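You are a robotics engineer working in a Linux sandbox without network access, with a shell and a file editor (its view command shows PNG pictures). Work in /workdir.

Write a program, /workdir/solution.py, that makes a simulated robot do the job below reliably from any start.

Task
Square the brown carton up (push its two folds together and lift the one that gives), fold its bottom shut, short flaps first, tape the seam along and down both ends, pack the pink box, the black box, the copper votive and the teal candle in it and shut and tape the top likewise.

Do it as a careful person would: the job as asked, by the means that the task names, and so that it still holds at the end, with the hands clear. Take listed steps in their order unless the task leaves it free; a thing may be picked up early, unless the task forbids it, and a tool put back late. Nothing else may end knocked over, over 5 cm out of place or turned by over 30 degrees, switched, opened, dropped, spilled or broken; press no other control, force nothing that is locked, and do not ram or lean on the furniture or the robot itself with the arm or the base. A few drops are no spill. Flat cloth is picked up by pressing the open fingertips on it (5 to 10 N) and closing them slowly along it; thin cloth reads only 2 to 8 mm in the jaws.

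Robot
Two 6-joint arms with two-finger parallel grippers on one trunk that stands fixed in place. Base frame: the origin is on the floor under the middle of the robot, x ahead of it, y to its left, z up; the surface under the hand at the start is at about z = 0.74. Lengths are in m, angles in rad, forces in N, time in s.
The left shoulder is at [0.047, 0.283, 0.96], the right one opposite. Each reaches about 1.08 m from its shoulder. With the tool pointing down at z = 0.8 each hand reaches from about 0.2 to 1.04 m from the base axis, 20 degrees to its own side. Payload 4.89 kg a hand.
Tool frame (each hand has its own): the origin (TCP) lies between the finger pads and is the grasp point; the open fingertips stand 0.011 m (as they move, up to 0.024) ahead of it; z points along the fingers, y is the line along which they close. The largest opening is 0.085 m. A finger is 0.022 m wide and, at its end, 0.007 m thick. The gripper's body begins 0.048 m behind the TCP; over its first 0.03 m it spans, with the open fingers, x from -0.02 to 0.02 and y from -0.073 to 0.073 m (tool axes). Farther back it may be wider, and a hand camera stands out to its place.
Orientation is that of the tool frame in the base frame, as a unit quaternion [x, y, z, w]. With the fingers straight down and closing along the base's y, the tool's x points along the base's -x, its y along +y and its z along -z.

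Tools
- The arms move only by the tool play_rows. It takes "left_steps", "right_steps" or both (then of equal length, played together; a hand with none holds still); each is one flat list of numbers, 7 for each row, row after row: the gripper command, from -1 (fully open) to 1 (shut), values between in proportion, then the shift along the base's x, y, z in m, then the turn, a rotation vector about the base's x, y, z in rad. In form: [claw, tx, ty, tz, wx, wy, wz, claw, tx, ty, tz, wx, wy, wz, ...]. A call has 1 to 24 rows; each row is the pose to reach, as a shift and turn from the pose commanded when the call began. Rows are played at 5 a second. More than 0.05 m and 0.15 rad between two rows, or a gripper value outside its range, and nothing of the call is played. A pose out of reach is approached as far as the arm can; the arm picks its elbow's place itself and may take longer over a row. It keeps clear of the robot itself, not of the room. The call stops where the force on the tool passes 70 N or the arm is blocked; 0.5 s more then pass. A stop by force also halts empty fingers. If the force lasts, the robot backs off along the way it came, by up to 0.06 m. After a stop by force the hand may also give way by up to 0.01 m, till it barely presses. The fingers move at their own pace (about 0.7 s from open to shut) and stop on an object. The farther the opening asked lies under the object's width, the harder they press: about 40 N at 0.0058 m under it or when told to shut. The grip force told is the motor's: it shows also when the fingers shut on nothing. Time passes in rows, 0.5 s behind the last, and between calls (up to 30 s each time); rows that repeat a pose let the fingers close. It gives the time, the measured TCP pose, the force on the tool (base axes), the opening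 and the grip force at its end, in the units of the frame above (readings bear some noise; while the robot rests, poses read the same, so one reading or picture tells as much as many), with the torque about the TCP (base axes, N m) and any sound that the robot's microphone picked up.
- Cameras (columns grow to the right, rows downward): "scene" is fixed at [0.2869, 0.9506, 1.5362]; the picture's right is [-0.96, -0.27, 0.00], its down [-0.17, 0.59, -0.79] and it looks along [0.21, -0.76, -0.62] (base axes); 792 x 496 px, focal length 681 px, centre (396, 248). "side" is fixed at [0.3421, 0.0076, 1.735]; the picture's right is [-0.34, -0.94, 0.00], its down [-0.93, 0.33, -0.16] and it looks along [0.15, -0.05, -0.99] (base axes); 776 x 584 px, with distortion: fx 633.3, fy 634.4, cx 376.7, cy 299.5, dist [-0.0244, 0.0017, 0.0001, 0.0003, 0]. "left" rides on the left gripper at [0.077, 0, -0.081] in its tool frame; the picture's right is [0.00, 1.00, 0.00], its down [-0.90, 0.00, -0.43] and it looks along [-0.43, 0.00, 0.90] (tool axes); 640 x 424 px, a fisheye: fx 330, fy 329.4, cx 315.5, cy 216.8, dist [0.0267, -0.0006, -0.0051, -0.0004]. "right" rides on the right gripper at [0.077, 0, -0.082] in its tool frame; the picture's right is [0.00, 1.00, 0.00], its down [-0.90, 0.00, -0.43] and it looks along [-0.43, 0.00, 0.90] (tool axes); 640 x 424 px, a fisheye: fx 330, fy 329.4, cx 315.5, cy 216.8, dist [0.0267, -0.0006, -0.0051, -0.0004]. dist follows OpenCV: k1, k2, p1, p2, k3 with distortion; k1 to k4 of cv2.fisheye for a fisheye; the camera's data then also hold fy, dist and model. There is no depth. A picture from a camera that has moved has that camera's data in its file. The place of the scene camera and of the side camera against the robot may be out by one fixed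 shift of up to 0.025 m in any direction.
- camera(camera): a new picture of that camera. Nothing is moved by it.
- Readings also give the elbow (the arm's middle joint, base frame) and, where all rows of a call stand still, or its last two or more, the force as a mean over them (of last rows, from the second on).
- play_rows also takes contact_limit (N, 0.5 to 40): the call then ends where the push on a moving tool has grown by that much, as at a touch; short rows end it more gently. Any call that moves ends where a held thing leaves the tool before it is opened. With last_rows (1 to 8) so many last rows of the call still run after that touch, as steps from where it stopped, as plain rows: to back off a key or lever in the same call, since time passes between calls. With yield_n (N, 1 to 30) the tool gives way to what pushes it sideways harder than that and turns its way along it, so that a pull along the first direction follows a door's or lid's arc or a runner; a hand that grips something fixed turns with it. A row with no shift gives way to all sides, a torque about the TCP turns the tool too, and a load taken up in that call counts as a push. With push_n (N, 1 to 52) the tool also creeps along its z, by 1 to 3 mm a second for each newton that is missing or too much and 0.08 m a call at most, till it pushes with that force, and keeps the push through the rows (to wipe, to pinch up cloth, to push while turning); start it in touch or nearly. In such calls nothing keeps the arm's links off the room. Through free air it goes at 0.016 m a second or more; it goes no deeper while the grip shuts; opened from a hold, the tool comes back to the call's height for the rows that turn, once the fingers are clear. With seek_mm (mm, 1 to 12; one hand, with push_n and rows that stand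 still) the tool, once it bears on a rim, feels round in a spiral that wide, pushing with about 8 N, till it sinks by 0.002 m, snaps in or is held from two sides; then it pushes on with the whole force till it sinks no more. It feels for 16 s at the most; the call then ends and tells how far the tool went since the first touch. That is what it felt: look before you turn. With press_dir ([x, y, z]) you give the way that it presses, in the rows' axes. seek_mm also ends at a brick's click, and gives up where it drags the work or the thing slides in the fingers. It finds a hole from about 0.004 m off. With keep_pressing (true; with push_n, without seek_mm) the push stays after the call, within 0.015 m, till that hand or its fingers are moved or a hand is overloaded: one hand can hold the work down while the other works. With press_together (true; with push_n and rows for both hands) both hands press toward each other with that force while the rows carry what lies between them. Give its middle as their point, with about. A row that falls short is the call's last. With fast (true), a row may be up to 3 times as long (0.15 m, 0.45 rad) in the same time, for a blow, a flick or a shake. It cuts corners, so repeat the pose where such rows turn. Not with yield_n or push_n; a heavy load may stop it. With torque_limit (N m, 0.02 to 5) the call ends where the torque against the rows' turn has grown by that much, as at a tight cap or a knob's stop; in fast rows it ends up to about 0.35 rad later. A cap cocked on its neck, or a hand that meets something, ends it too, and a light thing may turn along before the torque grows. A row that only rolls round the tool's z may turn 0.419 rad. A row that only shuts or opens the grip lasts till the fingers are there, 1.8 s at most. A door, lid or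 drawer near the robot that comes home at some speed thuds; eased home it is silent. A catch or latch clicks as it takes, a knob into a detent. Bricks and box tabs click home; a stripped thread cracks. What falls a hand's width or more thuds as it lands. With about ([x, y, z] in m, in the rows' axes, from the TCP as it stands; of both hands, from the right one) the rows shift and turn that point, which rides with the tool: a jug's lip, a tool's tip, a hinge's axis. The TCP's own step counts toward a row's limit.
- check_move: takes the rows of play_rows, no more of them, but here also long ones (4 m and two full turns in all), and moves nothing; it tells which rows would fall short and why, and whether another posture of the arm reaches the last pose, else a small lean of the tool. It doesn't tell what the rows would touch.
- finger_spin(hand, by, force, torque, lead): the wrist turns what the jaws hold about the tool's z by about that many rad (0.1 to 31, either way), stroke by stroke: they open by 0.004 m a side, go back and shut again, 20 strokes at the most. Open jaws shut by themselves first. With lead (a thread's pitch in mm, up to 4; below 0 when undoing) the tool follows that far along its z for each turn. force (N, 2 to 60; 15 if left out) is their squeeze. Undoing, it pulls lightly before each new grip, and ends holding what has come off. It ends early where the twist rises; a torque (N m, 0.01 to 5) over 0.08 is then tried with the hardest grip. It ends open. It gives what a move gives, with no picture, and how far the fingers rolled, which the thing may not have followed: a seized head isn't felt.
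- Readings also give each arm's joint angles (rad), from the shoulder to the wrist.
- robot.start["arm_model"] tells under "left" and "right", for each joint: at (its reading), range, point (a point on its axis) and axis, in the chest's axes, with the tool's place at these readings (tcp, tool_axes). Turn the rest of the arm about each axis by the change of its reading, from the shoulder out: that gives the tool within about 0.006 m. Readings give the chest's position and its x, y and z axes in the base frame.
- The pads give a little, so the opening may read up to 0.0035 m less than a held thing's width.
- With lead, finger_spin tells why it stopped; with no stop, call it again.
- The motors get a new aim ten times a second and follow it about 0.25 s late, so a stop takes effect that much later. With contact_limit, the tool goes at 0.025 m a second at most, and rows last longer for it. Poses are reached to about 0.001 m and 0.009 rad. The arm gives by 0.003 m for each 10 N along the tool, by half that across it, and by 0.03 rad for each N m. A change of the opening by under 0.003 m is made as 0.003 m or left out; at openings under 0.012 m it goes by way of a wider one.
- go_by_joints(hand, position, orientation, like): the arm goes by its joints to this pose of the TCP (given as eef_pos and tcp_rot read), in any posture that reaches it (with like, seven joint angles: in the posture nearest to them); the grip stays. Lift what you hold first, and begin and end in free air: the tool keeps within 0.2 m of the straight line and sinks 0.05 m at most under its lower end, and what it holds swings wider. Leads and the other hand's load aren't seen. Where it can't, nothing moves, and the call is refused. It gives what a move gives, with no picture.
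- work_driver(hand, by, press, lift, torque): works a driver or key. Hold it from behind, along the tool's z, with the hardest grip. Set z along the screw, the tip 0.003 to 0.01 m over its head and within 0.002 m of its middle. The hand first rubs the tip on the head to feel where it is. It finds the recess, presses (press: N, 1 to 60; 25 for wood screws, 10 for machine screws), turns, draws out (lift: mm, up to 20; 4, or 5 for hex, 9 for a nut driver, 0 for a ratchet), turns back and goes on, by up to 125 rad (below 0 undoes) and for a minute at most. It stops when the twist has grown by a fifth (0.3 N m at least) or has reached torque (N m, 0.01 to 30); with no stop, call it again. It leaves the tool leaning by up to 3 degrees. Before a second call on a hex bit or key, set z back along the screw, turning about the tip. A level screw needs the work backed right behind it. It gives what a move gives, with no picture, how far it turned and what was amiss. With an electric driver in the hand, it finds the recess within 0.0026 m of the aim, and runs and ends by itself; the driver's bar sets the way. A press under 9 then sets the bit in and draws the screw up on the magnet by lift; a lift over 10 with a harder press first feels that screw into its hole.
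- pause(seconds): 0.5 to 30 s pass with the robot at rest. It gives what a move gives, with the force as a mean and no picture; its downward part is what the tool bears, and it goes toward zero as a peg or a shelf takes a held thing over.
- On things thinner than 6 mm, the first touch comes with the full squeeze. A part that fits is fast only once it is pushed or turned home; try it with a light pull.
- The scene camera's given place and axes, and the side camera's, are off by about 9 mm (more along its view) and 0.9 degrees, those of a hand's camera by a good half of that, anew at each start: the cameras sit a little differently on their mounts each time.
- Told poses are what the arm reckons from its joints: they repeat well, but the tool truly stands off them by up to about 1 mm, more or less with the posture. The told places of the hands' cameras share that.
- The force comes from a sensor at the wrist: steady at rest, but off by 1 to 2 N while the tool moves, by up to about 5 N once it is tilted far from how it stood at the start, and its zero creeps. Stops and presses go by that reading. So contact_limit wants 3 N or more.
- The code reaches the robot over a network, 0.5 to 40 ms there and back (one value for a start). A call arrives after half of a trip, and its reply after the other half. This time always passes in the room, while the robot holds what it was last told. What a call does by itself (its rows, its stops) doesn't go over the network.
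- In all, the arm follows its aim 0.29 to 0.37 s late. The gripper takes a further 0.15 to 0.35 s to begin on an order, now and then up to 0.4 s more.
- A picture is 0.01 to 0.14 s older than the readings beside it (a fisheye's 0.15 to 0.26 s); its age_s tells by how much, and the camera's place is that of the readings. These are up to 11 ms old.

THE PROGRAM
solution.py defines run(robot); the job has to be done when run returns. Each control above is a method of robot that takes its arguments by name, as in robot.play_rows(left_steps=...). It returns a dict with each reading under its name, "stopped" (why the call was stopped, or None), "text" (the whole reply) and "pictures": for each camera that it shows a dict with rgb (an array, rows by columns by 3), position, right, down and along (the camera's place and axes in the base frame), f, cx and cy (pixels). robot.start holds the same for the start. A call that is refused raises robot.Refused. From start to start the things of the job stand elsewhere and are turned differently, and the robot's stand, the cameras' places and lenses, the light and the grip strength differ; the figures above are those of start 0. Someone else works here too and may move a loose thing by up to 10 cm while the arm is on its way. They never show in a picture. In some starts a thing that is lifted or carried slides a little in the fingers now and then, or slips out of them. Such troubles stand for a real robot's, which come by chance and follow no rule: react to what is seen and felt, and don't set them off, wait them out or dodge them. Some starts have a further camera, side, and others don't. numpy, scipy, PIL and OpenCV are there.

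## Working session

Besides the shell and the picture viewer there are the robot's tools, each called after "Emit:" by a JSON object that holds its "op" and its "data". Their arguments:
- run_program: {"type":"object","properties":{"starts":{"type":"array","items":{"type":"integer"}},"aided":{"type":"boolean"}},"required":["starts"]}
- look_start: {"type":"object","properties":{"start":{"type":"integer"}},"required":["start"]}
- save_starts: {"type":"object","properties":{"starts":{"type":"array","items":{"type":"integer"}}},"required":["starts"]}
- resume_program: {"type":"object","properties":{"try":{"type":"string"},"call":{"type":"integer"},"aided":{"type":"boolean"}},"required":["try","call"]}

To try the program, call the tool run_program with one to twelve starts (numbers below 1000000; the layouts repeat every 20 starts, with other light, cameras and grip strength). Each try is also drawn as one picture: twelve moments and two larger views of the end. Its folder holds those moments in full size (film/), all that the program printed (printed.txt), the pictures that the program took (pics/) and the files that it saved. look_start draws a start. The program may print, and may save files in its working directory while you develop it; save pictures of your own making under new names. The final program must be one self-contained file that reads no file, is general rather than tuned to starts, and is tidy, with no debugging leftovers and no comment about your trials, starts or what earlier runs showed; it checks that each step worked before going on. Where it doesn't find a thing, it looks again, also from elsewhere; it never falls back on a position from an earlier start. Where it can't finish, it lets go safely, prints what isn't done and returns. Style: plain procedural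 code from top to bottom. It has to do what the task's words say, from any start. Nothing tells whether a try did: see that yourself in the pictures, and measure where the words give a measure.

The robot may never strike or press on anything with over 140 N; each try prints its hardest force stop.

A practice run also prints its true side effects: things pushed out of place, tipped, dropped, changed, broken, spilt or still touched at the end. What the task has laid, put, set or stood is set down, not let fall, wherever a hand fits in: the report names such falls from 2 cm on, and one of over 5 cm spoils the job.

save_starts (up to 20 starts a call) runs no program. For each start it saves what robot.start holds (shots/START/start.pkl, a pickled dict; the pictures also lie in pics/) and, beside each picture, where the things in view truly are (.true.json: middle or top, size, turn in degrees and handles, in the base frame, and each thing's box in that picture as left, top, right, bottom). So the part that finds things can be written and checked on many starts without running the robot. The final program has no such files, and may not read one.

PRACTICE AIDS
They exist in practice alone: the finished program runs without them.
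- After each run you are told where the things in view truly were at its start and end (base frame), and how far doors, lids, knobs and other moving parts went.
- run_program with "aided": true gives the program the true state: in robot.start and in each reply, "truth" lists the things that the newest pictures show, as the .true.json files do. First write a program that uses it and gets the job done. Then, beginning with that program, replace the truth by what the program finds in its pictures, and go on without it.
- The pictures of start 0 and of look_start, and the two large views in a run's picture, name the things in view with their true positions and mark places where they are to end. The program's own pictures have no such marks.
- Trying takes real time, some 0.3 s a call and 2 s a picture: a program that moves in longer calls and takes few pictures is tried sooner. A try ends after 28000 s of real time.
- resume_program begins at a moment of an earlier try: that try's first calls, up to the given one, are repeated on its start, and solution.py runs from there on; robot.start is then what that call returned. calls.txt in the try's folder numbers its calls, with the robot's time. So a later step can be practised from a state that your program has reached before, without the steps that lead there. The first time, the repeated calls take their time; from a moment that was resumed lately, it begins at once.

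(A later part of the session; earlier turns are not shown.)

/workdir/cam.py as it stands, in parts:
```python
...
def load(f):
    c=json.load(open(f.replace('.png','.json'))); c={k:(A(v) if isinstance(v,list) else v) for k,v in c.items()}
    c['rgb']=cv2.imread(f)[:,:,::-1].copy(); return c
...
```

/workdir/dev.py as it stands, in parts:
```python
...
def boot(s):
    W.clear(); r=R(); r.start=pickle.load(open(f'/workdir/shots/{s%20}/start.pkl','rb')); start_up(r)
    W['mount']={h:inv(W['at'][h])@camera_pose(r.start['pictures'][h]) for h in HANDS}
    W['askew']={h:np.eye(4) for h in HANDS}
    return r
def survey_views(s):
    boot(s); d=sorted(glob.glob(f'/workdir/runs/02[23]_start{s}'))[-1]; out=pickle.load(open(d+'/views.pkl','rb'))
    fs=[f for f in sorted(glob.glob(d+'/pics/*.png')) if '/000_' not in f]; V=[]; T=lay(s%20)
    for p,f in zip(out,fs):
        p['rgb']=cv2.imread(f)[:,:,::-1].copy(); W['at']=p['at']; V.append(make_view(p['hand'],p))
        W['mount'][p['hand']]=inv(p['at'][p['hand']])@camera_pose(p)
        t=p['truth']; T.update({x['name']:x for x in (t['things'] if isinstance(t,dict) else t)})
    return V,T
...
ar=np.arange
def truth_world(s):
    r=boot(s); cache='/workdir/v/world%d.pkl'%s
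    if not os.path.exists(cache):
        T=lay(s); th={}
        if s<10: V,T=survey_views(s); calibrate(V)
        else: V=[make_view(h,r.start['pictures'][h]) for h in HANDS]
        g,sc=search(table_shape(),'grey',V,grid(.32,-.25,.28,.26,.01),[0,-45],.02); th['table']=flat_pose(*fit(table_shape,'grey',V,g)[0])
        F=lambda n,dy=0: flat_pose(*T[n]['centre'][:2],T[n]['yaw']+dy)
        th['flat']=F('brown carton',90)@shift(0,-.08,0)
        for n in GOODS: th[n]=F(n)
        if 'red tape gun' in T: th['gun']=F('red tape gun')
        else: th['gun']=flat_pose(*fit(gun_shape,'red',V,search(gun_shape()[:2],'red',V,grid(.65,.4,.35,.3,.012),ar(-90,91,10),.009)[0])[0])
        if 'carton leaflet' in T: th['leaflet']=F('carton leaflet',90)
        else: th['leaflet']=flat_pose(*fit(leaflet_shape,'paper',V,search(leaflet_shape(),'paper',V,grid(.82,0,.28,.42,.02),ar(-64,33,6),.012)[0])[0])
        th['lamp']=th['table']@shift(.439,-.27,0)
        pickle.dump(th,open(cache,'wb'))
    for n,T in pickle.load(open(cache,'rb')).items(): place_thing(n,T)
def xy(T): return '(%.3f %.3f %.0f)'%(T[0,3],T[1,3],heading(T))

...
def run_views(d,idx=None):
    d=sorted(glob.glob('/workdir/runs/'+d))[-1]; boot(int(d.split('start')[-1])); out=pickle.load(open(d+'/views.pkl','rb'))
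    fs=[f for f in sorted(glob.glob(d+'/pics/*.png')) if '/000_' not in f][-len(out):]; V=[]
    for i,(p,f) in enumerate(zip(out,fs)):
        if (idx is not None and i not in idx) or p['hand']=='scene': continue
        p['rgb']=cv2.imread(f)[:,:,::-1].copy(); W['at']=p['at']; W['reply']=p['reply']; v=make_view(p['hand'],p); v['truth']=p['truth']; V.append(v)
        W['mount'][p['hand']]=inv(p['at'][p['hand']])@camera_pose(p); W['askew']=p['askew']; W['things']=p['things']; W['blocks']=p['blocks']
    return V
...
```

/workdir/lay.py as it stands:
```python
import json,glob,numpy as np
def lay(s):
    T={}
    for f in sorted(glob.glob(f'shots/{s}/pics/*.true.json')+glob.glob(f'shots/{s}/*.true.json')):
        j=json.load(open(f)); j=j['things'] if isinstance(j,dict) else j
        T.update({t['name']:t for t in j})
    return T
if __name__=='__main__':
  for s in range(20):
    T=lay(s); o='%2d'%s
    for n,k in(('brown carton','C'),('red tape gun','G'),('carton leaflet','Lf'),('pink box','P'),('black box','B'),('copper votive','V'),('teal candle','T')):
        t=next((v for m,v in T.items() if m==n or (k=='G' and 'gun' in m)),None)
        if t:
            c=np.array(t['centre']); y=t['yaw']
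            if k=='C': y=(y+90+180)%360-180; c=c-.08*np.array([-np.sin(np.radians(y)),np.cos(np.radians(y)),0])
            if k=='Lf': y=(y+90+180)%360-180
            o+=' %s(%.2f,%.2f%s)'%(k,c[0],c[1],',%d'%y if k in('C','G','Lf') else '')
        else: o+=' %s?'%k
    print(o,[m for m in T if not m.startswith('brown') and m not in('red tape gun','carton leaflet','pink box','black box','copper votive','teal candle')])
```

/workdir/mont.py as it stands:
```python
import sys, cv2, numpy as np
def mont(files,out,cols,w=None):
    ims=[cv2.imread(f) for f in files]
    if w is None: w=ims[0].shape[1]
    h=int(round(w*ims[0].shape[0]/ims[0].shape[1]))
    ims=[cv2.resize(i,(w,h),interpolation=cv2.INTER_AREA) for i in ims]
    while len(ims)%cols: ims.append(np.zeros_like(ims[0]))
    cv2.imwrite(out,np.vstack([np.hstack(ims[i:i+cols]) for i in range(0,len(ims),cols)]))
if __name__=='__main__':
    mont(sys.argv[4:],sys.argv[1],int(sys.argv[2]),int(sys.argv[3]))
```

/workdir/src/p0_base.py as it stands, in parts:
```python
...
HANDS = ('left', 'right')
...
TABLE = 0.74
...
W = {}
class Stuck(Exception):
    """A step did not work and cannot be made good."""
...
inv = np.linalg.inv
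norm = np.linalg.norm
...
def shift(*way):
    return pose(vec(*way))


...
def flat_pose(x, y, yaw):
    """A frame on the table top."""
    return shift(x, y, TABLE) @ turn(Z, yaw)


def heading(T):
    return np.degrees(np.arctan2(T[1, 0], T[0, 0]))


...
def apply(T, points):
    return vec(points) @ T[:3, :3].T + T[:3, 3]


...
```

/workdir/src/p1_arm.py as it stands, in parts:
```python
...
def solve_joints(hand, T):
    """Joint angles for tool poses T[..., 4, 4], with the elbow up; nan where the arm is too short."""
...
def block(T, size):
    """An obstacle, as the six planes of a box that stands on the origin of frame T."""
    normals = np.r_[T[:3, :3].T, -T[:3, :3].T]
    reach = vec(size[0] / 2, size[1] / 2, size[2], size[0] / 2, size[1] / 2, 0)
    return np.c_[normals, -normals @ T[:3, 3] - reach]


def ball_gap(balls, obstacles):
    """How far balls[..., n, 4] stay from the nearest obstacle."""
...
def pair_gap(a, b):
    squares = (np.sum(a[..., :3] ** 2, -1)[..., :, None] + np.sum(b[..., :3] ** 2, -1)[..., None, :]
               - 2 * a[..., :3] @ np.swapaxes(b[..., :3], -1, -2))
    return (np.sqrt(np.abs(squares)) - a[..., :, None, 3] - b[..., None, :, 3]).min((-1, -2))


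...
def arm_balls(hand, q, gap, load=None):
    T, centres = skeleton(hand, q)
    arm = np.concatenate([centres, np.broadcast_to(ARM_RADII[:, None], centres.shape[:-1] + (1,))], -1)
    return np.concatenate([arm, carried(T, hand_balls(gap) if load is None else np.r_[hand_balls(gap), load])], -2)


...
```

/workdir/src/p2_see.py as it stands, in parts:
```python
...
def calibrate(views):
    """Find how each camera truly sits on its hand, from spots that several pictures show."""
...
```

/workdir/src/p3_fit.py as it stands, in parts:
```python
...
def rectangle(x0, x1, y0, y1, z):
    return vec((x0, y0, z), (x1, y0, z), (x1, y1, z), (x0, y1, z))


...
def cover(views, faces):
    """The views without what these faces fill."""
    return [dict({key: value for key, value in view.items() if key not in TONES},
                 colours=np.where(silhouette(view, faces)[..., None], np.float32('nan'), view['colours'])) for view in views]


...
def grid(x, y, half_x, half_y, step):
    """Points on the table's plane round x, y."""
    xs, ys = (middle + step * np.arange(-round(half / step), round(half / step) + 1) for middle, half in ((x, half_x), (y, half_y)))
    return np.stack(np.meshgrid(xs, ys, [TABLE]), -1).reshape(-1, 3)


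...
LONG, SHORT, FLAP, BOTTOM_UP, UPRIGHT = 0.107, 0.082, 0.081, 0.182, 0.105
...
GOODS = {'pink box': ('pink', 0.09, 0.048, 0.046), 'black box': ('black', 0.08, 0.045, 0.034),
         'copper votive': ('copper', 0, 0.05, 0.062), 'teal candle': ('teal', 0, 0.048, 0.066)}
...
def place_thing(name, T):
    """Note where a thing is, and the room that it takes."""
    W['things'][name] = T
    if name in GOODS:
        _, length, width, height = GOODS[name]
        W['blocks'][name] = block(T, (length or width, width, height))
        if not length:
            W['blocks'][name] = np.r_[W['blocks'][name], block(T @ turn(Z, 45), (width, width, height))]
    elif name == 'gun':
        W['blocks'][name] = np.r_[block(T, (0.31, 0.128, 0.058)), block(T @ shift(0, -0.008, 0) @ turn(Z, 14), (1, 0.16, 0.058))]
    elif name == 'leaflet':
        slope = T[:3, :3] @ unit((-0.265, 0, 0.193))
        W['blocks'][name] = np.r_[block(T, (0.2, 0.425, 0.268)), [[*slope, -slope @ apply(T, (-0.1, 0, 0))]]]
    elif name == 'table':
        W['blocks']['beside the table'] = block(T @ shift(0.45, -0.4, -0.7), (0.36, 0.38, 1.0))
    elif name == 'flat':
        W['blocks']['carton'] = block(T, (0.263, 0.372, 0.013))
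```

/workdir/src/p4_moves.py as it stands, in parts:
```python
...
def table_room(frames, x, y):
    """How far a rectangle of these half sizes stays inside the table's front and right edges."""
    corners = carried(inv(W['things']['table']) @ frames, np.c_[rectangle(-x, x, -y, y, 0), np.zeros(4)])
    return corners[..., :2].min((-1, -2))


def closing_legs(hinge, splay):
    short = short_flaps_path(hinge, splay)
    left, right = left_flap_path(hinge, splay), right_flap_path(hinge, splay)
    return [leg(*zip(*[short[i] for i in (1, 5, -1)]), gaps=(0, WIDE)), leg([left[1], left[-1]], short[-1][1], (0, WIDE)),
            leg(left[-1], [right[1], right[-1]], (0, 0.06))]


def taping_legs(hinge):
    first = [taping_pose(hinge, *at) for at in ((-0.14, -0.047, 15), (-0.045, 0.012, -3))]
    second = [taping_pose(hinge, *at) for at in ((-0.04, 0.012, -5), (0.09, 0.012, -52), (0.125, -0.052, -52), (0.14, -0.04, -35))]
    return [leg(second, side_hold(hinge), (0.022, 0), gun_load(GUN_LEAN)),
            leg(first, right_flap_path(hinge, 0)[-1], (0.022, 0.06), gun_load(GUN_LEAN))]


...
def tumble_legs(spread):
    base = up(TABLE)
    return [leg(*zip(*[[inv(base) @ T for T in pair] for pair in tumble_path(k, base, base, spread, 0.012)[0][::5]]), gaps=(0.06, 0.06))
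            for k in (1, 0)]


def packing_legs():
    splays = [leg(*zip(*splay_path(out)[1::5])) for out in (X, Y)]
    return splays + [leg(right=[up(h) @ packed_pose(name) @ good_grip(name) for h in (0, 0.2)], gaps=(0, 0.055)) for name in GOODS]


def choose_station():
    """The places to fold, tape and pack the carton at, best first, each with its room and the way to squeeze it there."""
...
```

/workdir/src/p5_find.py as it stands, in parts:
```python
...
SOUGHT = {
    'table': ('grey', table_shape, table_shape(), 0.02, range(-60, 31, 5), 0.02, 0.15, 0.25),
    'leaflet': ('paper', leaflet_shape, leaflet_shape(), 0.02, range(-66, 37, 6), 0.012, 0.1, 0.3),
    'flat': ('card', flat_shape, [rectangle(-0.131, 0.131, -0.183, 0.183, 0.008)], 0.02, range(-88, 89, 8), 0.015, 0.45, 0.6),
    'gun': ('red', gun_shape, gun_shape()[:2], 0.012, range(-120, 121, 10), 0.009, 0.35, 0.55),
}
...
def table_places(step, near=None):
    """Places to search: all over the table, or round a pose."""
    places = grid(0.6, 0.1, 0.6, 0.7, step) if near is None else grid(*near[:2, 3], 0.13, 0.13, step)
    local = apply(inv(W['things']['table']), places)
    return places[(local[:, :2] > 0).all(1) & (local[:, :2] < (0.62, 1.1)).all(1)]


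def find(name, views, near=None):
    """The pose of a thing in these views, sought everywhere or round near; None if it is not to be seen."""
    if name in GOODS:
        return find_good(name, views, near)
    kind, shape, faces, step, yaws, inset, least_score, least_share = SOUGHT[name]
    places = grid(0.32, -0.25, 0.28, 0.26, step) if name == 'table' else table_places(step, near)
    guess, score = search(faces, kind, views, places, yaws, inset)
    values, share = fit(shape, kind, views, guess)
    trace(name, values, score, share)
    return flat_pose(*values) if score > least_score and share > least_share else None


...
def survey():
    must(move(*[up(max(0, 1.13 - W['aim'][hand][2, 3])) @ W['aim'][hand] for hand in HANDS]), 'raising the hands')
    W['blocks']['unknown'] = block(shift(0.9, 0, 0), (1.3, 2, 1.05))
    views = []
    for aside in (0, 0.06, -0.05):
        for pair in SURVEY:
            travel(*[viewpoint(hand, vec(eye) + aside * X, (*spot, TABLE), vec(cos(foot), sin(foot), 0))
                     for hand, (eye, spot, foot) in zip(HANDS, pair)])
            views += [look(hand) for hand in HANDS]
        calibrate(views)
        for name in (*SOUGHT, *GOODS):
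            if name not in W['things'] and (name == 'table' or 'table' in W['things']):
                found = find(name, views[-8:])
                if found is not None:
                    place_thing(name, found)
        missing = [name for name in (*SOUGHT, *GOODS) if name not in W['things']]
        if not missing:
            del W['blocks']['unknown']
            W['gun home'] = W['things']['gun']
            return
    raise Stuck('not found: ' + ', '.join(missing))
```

View /workdir/v/a.png

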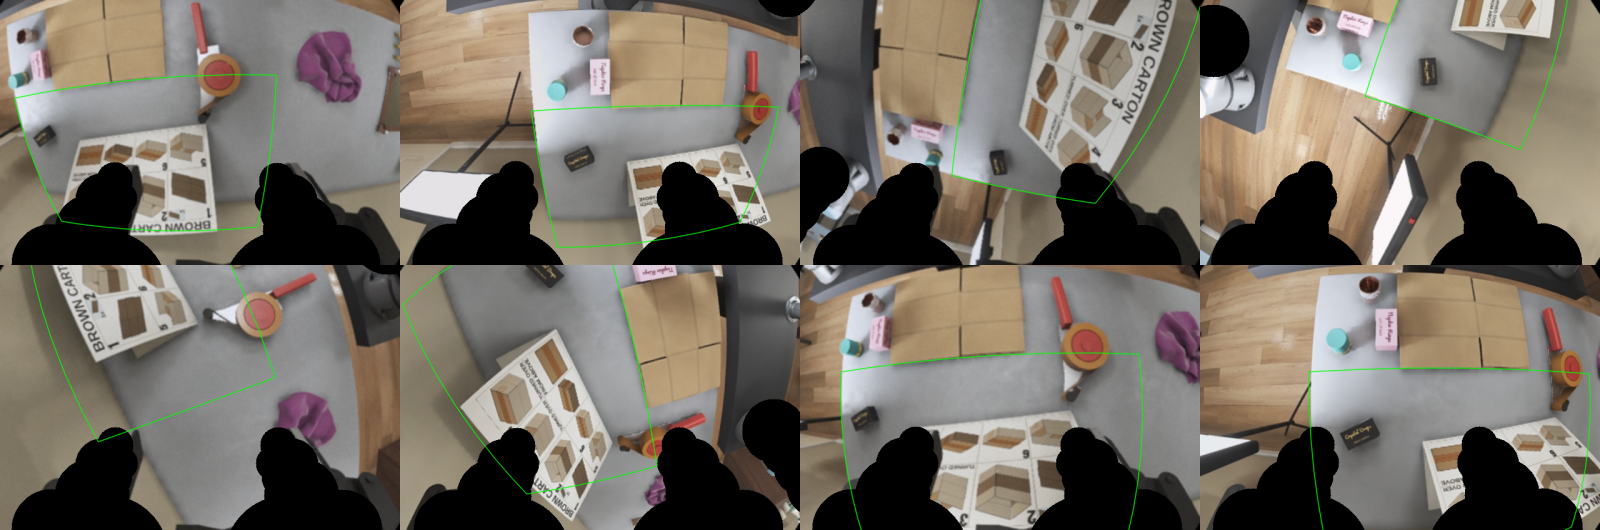

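```bash
cd /workdir; python3 - <<'EOF'
s=open('src/p5_find.py').read()
a=s.index("    'table': ('grey'"); b=s.index("    'gun': ('red'")
L=s[a:b].split('\n')
s=s[:a]+'\n'.join([L[2],L[0],L[1]])+'\n'+s[b:]
s=s.replace('''    local = apply(inv(W['things']['table']), places)
    return places[''','''    if 'table' not in W['things']:
        return places
    local = apply(inv(W['things']['table']), places)
    return places[''')
s=s.replace('''    places = grid(0.32, -0.25, 0.28, 0.26, step) if name == 'table' else table_places(step, near)
''','''    places = table_places(step, near)
    if name == 'table':
        places = grid(0.32, -0.25, 0.28, 0.26, step)
        views = cover(views, [apply(W['things']['flat'], rectangle(-0.15, 0.15, -0.2, 0.2, 0.005))])
''')
old=s[s.index("        for name in (*SOUGHT, *GOODS):\n            if name not in"):s.index("    raise Stuck('not found")]
new='''        W['things'] = {}
        for name in (*SOUGHT, *GOODS):
            found = find(name, views)
            if found is None:
                break
            place_thing(name, found)
        else:
            del W['blocks']['unknown']
            W['gun home'] = W['things']['gun']
            return
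'''
s=s.replace(old,new).replace("""raise Stuck('not found: ' + ', '.join(missing))""","""raise Stuck('not found: ' + name)""")
open('src/p5_find.py','w').write(s)
s=open('src/p3_fit.py').read()
s=s.replace("block(T @ shift(0.45, -0.4, -0.7), (0.36, 0.38, 1.0))","block(T @ shift(0.45, -0.37, -0.7), (0.3, 0.44, 1.02))")
open('src/p3_fit.py','w').write(s)
s=open('dev.py').read()
s=s.replace("def survey_views(s):\n","def survey_views(s):\n    if s>9: V=run_views('023_start%d'%s,range(8)); W['things']={}; W['askew']={h:np.eye(4) for h in HANDS}; W['blocks']={k:W['blocks'][k] for k in ('bench','mast')}; return V,lay(s)\n")
open('dev.py','w').write(s)
EOF
cat > t1.py <<'EOF'
exec(open('dev.py').read())
LOGS=[]
def trace(*a): LOGS.append(a)
for s in map(int,sys.argv[1:]):
    V,T=survey_views(s); t=time.time(); calibrate(V); o='%d'%s
    for n in (*SOUGHT,*GOODS):
        LOGS.clear(); F=find(n,V)
        if n in('flat','table'): o+=' | %s %.2f %.2f'%(n[:4],*LOGS[-1][2:])
        if F is None: o+=' NONE '+n; continue
        place_thing(n,F)
        if n=='table': o+=xy(F)
        if n=='flat': o+=' e%.0f a%.1f'%(1000*norm(apply(F,(0,.08,0))[:2]-T['brown carton']['centre'][:2]),heading(F)-90-T['brown carton']['yaw'])
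        if n in GOODS: o+=' e%.0f'%(1000*norm(F[:2,3]-T[n]['centre'][:2]))
    print(o,'%.0fs'%(time.time()-t))
    pickle.dump(W['things'],open('/workdir/v/world%d.pkl'%s,'wb'))
    cv2.imwrite('v/l%02d.png'%s,V[4]['raw'][:,:,::-1])
EOF
(python3 t1.py 0 1 2 3 4 5 6 7 8 9 > v/o1.txt 2>&1 &  python3 t1.py 10 11 12 13 14 15 16 17 18 19 > v/o2.txt 2>&1; wait); cat v/o1.txt v/o2.txt; python3 mont.py v/a.png 5 320 v/l??.png
```

```text
0 | flat 0.88 0.98 e1 a0.0 | tabl 0.42 0.50(0.345 -0.330 0) e1 e2 e0 e2 15s
1 | flat 0.83 0.96 e1 a0.2 | tabl 0.44 0.54(0.346 -0.230 0) e1 e2 e2 e1 12s
2 | flat 0.87 0.94 e1 a0.3 | tabl 0.39 0.49(0.246 -0.282 0) e0 e4 e2 e1 13s
3 | flat 0.85 0.96 e1 a-0.3 | tabl 0.48 0.48(0.328 -0.019 -45) e1 e0 e1 e1 12s
4 | flat 0.79 0.95 e1 a0.1 | tabl 0.41 0.44(0.196 -0.331 0) e1 e1 e1 e1 12s
5 | flat 0.87 0.96 e0 a0.2 | tabl 0.41 0.50(0.297 -0.231 0) e2 e1 e2 e2 11s
6 | flat 0.83 0.97 e1 a0.3 | tabl 0.42 0.46(0.245 -0.231 0) e1 e1 e1 e1 11s
7 | flat 0.83 0.95 e2 a0.1 | tabl 0.47 0.54(0.294 -0.280 -0) e3 e3 e3 e3 13s
8 | flat 0.86 0.97 e1 a-0.0 | tabl 0.49 0.51(0.247 -0.281 0) e1 e0 e1 e1 12s
9 | flat 0.87 0.97 e1 a0.2 | tabl 0.40 0.44(0.187 -0.090 -45) e1 e1 e2 e1 15s
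10 | flat 0.75 0.95 e1 a0.1 | tabl 0.47 0.52(0.248 -0.179 0) e2 e2 e3 e4 12s
11 | flat 0.68 0.80 e1 a0.0 | tabl 0.40 0.43(0.246 -0.181 0) e1 e1 e2 e1 11s
12 | flat 0.76 0.84 e1 a-0.0 | tabl 0.36 0.48(0.346 -0.181 0) e1 e1 e2 e1 12s
13 | flat 0.84 0.97 e1 a-0.3 | tabl 0.39 0.48(0.247 -0.279 0) e1 e2 e2 e2 12s
14 | flat 0.85 0.97 e1 a0.1 | tabl 0.42 0.47(0.187 -0.090 -45) e1 e0 e1 e1 12s
15 | flat 0.83 0.97 e0 a0.3 | tabl 0.34 0.42(0.245 -0.281 -0) e1 e1 e1 e0 12s
16 | flat 0.69 0.73 e1 a0.3 | tabl 0.32 0.40(0.196 -0.332 -0) e2 e1 e1 e2 11s
17 | flat 0.87 0.95 e1 a0.4 | tabl 0.42 0.51(0.295 -0.330 0) e0 e2 e1 e2 13s
18 | flat 0.74 0.94 e0 a0.3 | tabl 0.41 0.48(0.296 -0.331 0) e1 e0 e2 e1 14s
19 | flat 0.84 0.95 e1 a-0.2 | tabl 0.43 0.48(0.195 -0.280 -0) e1 e1 e2 e2 12s
```

View /workdir/v/a.png

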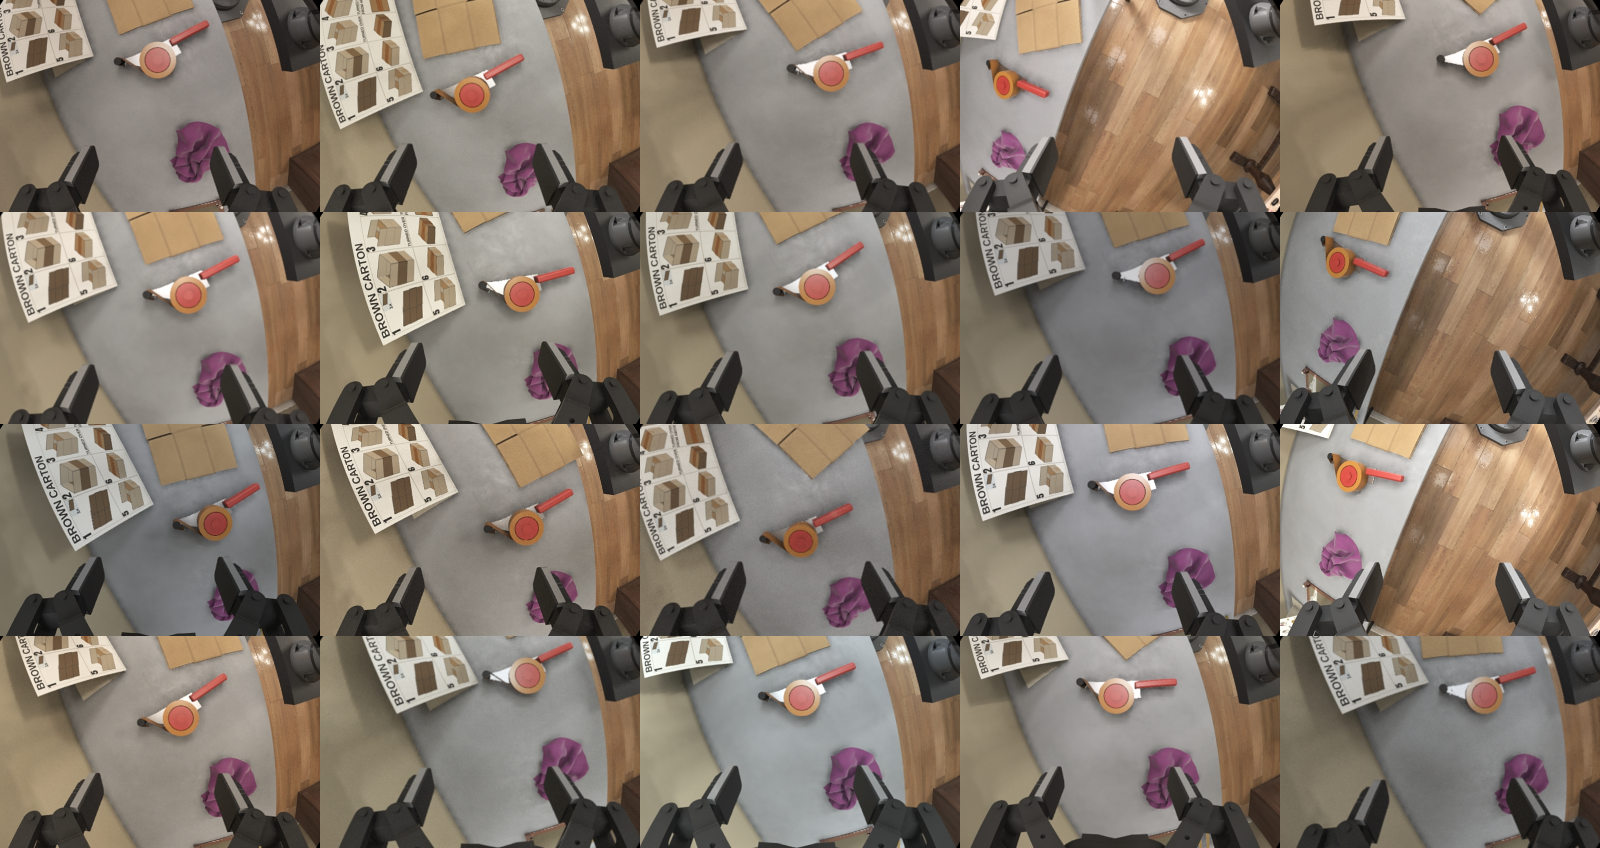

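```bash
cd /workdir; python3 - <<'EOF'
s=open('src/p3_fit.py').read()
s=s.replace("(0.3, 0.44, 1.02))\n","(0.3, 0.44, 1.02))\n        W['blocks']['its far end'] = np.r_[block(T @ shift(0.3, 1.3, 0), (0.6, 0.75, 0.4)), [[*(Z - T[:3, 1]), -(Z - T[:3, 1]) @ apply(T, (0, 0.86, 0))]]]\n")
open('src/p3_fit.py','w').write(s)
s=open('dev.py').read()
a=s.index('def truth_world'); b=s.index('def xy(')
s=s[:a]+'''def truth_world(s):
    boot(s)
    for n,T in pickle.load(open('/workdir/v/world%d.pkl'%s,'rb')).items(): place_thing(n,T)
    W['gun home']=W['things']['gun']
'''+s[b:]
s+='''
def why(frame,legs,blocks):
    for k,(poses,gaps,loads) in enumerate(legs):
        q={h:solve_joints(h,frame@T) for h,T in poses.items()}; b={h:arm_balls(h,q[h],gaps[h],loads.get(h)) for h in q}; d={}
        for h in q:
            lo,hi=W['limits'][h]; sl=np.minimum(q[h]-lo,hi-q[h]).min(0)*.3
            d[h[0]+'j%d'%np.nan_to_num(sl,nan=-1).argmin()]=np.nan_to_num(sl,nan=-1).min()
            d[h[0]+'own']=np.minimum(pair_gap(b[h][...,:5,:],b[h][...,18:,:]),pair_gap(b[h][...,9:17,:],b[h][...,23:,:])).min()+.015
            d[h[0]+'table']=(b[h][...,2]-b[h][...,3]).min()-TABLE+.025
            for n in blocks: d[h[0]+':'+n[:7]]=ball_gap(b[h],[W['blocks'][n]]).min()
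        if len(q)==2: d['pair']=pair_gap(b['left'][...,6:,:],b['right'][...,6:,:]).min()
        print('   leg',k,' '.join('%s=%.0f'%(n,v*1000) for n,v in sorted(d.items(),key=lambda x:np.nan_to_num(x[1],nan=-1))[:3] if not v>=.035))
'''
open('dev.py','w').write(s)
EOF
cat > t2.py <<'EOF'
exec(open('dev.py').read())
for s in range(20):
    truth_world(s); t=time.time(); o=choose_station()
    print(s,len(o),' '.join('%.3f%s%d'%(f,xy(T),sp) for f,T,sp in o[:2]),'%.1fs'%(time.time()-t))
    if s in(0,):
        bl=[n for n in W['blocks'] if n!='carton']
        why(o[0][1],taping_legs(UPRIGHT)+taping_legs(BOTTOM_UP),[n for n in bl if n!='gun']); why(o[0][1],closing_legs(UPRIGHT,25)+closing_legs(BOTTOM_UP,0)+packing_legs()+tumble_legs(o[0][2]),bl)
EOF
python3 t2.py
```

```text
0 329 0.021(0.505 0.061 16)45 0.021(0.525 0.061 8)45 1.9s
   leg 0 lj4=25 pair=35
   leg 1 
   leg 2 lj4=25 pair=35
   leg 3 
   leg 0 pair=28
   leg 1 pair=22
   leg 2 
   leg 3 pair=28
   leg 4 pair=22
   leg 5 
   leg 6 
   leg 7 
   leg 8 
   leg 9 
   leg 10 
   leg 11 
   leg 12 l:gun=21 r:copper =24
   leg 13 
1 171 0.022(0.542 0.091 16)32 0.022(0.522 0.111 24)32 1.6s
2 125 0.018(0.525 0.138 24)32 0.018(0.505 0.138 32)32 1.5s
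3 0  0.9s
4 216 0.021(0.423 0.012 8)45 0.020(0.443 0.052 16)32 2.0s
5 89 0.022(0.536 0.140 24)45 0.021(0.496 0.160 0)45 1.3s
6 52 0.020(0.472 0.088 24)32 0.014(0.492 0.108 24)32 1.2s
7 282 0.022(0.528 0.073 16)32 0.022(0.528 0.093 16)45 1.8s
8 152 0.018(0.505 0.109 24)32 0.018(0.505 0.129 24)32 1.6s
9 39 0.022(0.578 0.074 16)32 0.020(0.578 0.094 16)32 1.2s
10 2 0.003(0.492 0.134 24)32 0.001(0.492 0.154 32)32 1.0s
11 1 0.006(0.494 0.144 32)32 0.9s
12 55 0.017(0.505 0.181 8)32 0.017(0.505 0.141 32)32 1.3s
13 139 0.021(0.483 0.110 0)45 0.021(0.463 0.110 0)45 1.7s
14 80 0.022(0.578 0.080 16)32 0.022(0.558 0.060 16)32 1.3s
15 102 0.020(0.482 0.089 24)32 0.017(0.502 0.129 32)32 1.5s
16 37 0.013(0.408 0.007 8)32 0.013(0.408 0.007 8)45 1.0s
17 342 0.022(0.534 0.064 16)45 0.022(0.554 0.064 16)45 2.2s
18 305 0.022(0.469 0.023 8)32 0.022(0.469 0.063 16)32 1.7s
19 20 0.010(0.471 0.119 32)32 0.010(0.471 0.099 32)32 1.2s
```

```bash
cd /workdir; cat > t2.py <<'EOF'
exec(open('dev.py').read())
def why2(s,*fr):
  truth_world(s); print(s,{n[:4]:xy(T) for n,T in W['things'].items()})
  bl=[n for n in W['blocks'] if n!='carton']
  for f in fr:
    F=flat_pose(*f); print(' ',f,'table %.3f'%table_room(F[None],.11,.085)[0])
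    import io,contextlib; b=io.StringIO()
    with contextlib.redirect_stdout(b):
        why(F,taping_legs(UPRIGHT),['bench','mast','leaflet']);why(F,taping_legs(BOTTOM_UP),[n for n in bl if n!='gun']); why(F,closing_legs(UPRIGHT,25)+closing_legs(BOTTOM_UP,0)+packing_legs()+tumble_legs(32)+tumble_legs(45),bl)
    names='tU2 tU1 tB2 tB1 cU0 cU1 cU2 cB0 cB1 cB2 spX spY p0 p1 p2 p3 t32b t32a t45b t45a'.split()
    print('     ',' | '.join(n+' '+' '.join(x for x in l.replace(' =','=').split()[2:] if '=' in x and not float(x.split('=')[1])>=20) for n,l in zip(names,b.getvalue().split('\n')) if any('=' in x and not float(x.split('=')[1])>=20 for x in l.split())))
why2(10,(.49,.134,24),(.47,.18,24),(.45,.2,8),(.45,.22,40))
why2(11,(.49,.144,32),(.5,.19,24),(.47,.2,8))
why2(3,(.72,.1,16),(.7,0,0),(.76,.1,0),(.7,.1,-16),(.66,-.02,16))
EOF
python3 t2.py
```

```text
10 {'flat': '(0.452 0.234 -4)', 'tabl': '(0.248 -0.179 0)', 'leaf': '(0.761 0.260 7)', 'gun': '(0.438 0.553 14)', 'pink': '(0.518 -0.004 14)', 'blac': '(0.649 -0.019 15)', 'copp': '(0.475 -0.111 0)', 'teal': '(0.393 -0.034 0)'}
  (0.49, 0.134, 24) table 0.108
      tU2 l:leaflet=11 | tU1 lj2=10 lown=18 | t32b bo=4 | t32a lj2=5 lown=17 | t45b r:beside=-14 bo=0 lown=13 | t45a lown=-14 lj2=-10 r:beside=16
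  (0.47, 0.18, 24) table 0.088
      tU1 lown=-54 lj2=-43 | tB1 lj2=9 lown=12 | t32b lown=-20 lj2=-18 | t32a lown=-46 lj2=-42 | t45b lown=-29 lj2=-28 bo=12 | t45a lj3=-93 lown=-81
  (0.45, 0.2, 8) table 0.082
      tU2 l:leaflet=9 | tU1 lj0=-1000 lown=nan ltable=nan | tB1 lj0=-1000 lown=nan ltable=nan | t32b lown=-18 lj2=-15 | t32a lown=-51 lj2=-40 | t45b lj2=2 lown=3 bo=8 | t45a lown=-14 lj2=-14
  (0.45, 0.22, 40) table 0.064
      tU1 lj2=-3 lown=3 | tB1 rj1=-1000 rown=nan rtable=nan | cU1 l:mast=-67 lown=-25 lj2=-19 | cU2 lown=-23 lj2=-19 | cB1 l:mast=-65 | cB2 rj1=-1000 rown=nan rtable=nan | t32b lj3=-208 lown=-74 l:gun=18 | t32a rj1=-1000 rown=nan rtable=nan | t45b lj1=-391 ltable=-241 l:bench=-78 | t45a lj0=-1000 lown=nan ltable=nan
11 {'flat': '(0.374 0.244 10)', 'tabl': '(0.246 -0.181 0)', 'leaf': '(0.792 0.199 9)', 'gun': '(0.461 0.550 11)', 'pink': '(0.539 0.003 97)', 'blac': '(0.457 -0.080 68)', 'copp': '(0.710 -0.116 0)', 'teal': '(0.337 -0.115 0)'}
  (0.49, 0.144, 32) table 0.105
      t32b bo=6 r:beside=15 lj2=18 | t32a lj2=6 lown=19 | t45b lown=-21 r:beside=-12 lj3=0 | t45a lown=-43 lj2=-15 r:beside=14
  (0.5, 0.19, 24) table 0.119
      tU2 l:leaflet=12 | tU1 lown=-43 lj2=-34 | tB1 rj1=-1000 rown=nan rtable=nan | cB2 rj1=-1000 rown=nan rtable=nan | t32b lj2=7 | t32a lj2=-15 lown=-11 | t45b r:beside=2 lj2=2 lown=13 | t45a lj2=-28 lown=-26 r:beside=18
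  (0.47, 0.2, 8) table 0.103
      tU2 l:leaflet=11 | tU1 l:mast=-80 lown=5 | tB1 l:mast=-74 | t32b lj2=6 bo=10 lown=10 | t32a lown=-26 lj2=-20 | t45b bo=1 | t45a lj2=-1 lown=-0
3 {'flat': '(0.758 0.093 -16)', 'tabl': '(0.328 -0.019 -45)', 'leaf': '(0.978 -0.112 -39)', 'gun': '(0.992 0.334 -42)', 'pink': '(0.734 -0.265 158)', 'blac': '(0.557 -0.133 46)', 'copp': '(0.557 0.081 0)', 'teal': '(0.467 0.053 0)'}
  (0.72, 0.1, 16) table 0.066
      tU2 lj1=-1000 lown=nan ltable=nan | tU1 rj1=-1000 rown=nan rtable=nan | tB2 lj1=-1000 lown=nan ltable=nan | tB1 rj1=-1000 rown=nan rtable=nan | cU0 lj1=-1000 lown=nan ltable=nan | cU2 rj1=-1000 rown=nan rtable=nan | cB0 lj1=-1000 lown=nan ltable=nan | cB2 rj1=-1000 rown=nan rtable=nan | p0 rj2=-14 | p2 rj2=-52 | t32b rj1=-1000 rown=nan rtable=nan | t32a rj1=-1000 rown=nan rtable=nan | t45b rj1=-1000 rown=nan rtable=nan | t45a rj1=-1000 rown=nan rtable=nan
  (0.7, 0, 0) table 0.112
      tU2 lj1=-1000 lown=nan ltable=nan | tU1 rj2=16 | tB2 lj1=-1000 lown=nan ltable=nan | tB1 rj1=-1000 rown=nan rtable=nan | cU0 lj1=-1000 lown=nan ltable=nan | cU2 r:beside=-10 rj2=16 | cB0 lj1=-1000 lown=nan ltable=nan | cB2 rj1=-1000 rown=nan rtable=nan | spX lj1=-1000 lown=nan ltable=nan | t32b r:beside=-52 r:leaflet=8 | t32a r:beside=-55 r:leaflet=10 | t45b r:beside=-65 r:leaflet=-15 | t45a r:beside=-78 r:leaflet=-13
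  (0.76, 0.1, 0) table 0.084
      tU2 lj1=-1000 lown=nan ltable=nan | tU1 rj1=-1000 rown=nan rtable=nan | tB2 lj1=-1000 lown=nan ltable=nan | tB1 rj1=-1000 rown=nan rtable=nan | cU0 lj1=-1000 lown=nan ltable=nan | cU2 rj1=-1000 rown=nan rtable=nan | cB0 lj1=-1000 lown=nan ltable=nan | cB2 rj1=-1000 rown=nan rtable=nan | spX lj1=-1000 lown=nan ltable=nan | p0 rj1=-1000 rown=nan rtable=nan | p2 rj1=-1000 rown=nan rtable=nan | t32b r:beside=-38 rj2=-11 r:leaflet=14 | t32a lj1=-1000 lown=nan ltable=nan | t45b r:beside=-9 r:leaflet=-2 | t45a r:beside=-54 r:leaflet=-0 rj2=3
  (0.7, 0.1, -16) table 0.042
      tU2 lj1=-1000 lown=nan ltable=nan | tU1 rj1=-1000 rown=nan rtable=nan | tB2 lj1=-1000 lown=nan ltable=nan | tB1 rj1=-1000 rown=nan rtable=nan | cU0 lj1=-1000 lown=nan ltable=nan | cU2 rj1=-1000 rown=nan rtable=nan | cB0 lj1=-1000 lown=nan ltable=nan | cB2 rj1=-1000 rown=nan rtable=nan | spX lj1=-1000 lown=nan ltable=nan | p1 r:copper=17 | t32b r:beside=9 | t32a lj1=-1000 lown=nan ltable=nan | t45b r:beside=-14 | t45a lj2=-61 r:beside=-9
  (0.66, -0.02, 16) table 0.096
      tU2 lj4=10 | tB2 lj4=10 | tB1 pair=17 | cU0 lj1=-1000 lown=nan ltable=nan | cB0 lj1=-1000 lown=nan ltable=nan | t32b r:beside=-63 r:leaflet=11 l:copper=18 | t32a r:beside=-82 rj2=7 r:leaflet=19 | t45b r:beside=-76 r:leaflet=-24 l:copper=16 | t45a r:beside=-88 r:leaflet=-16
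```

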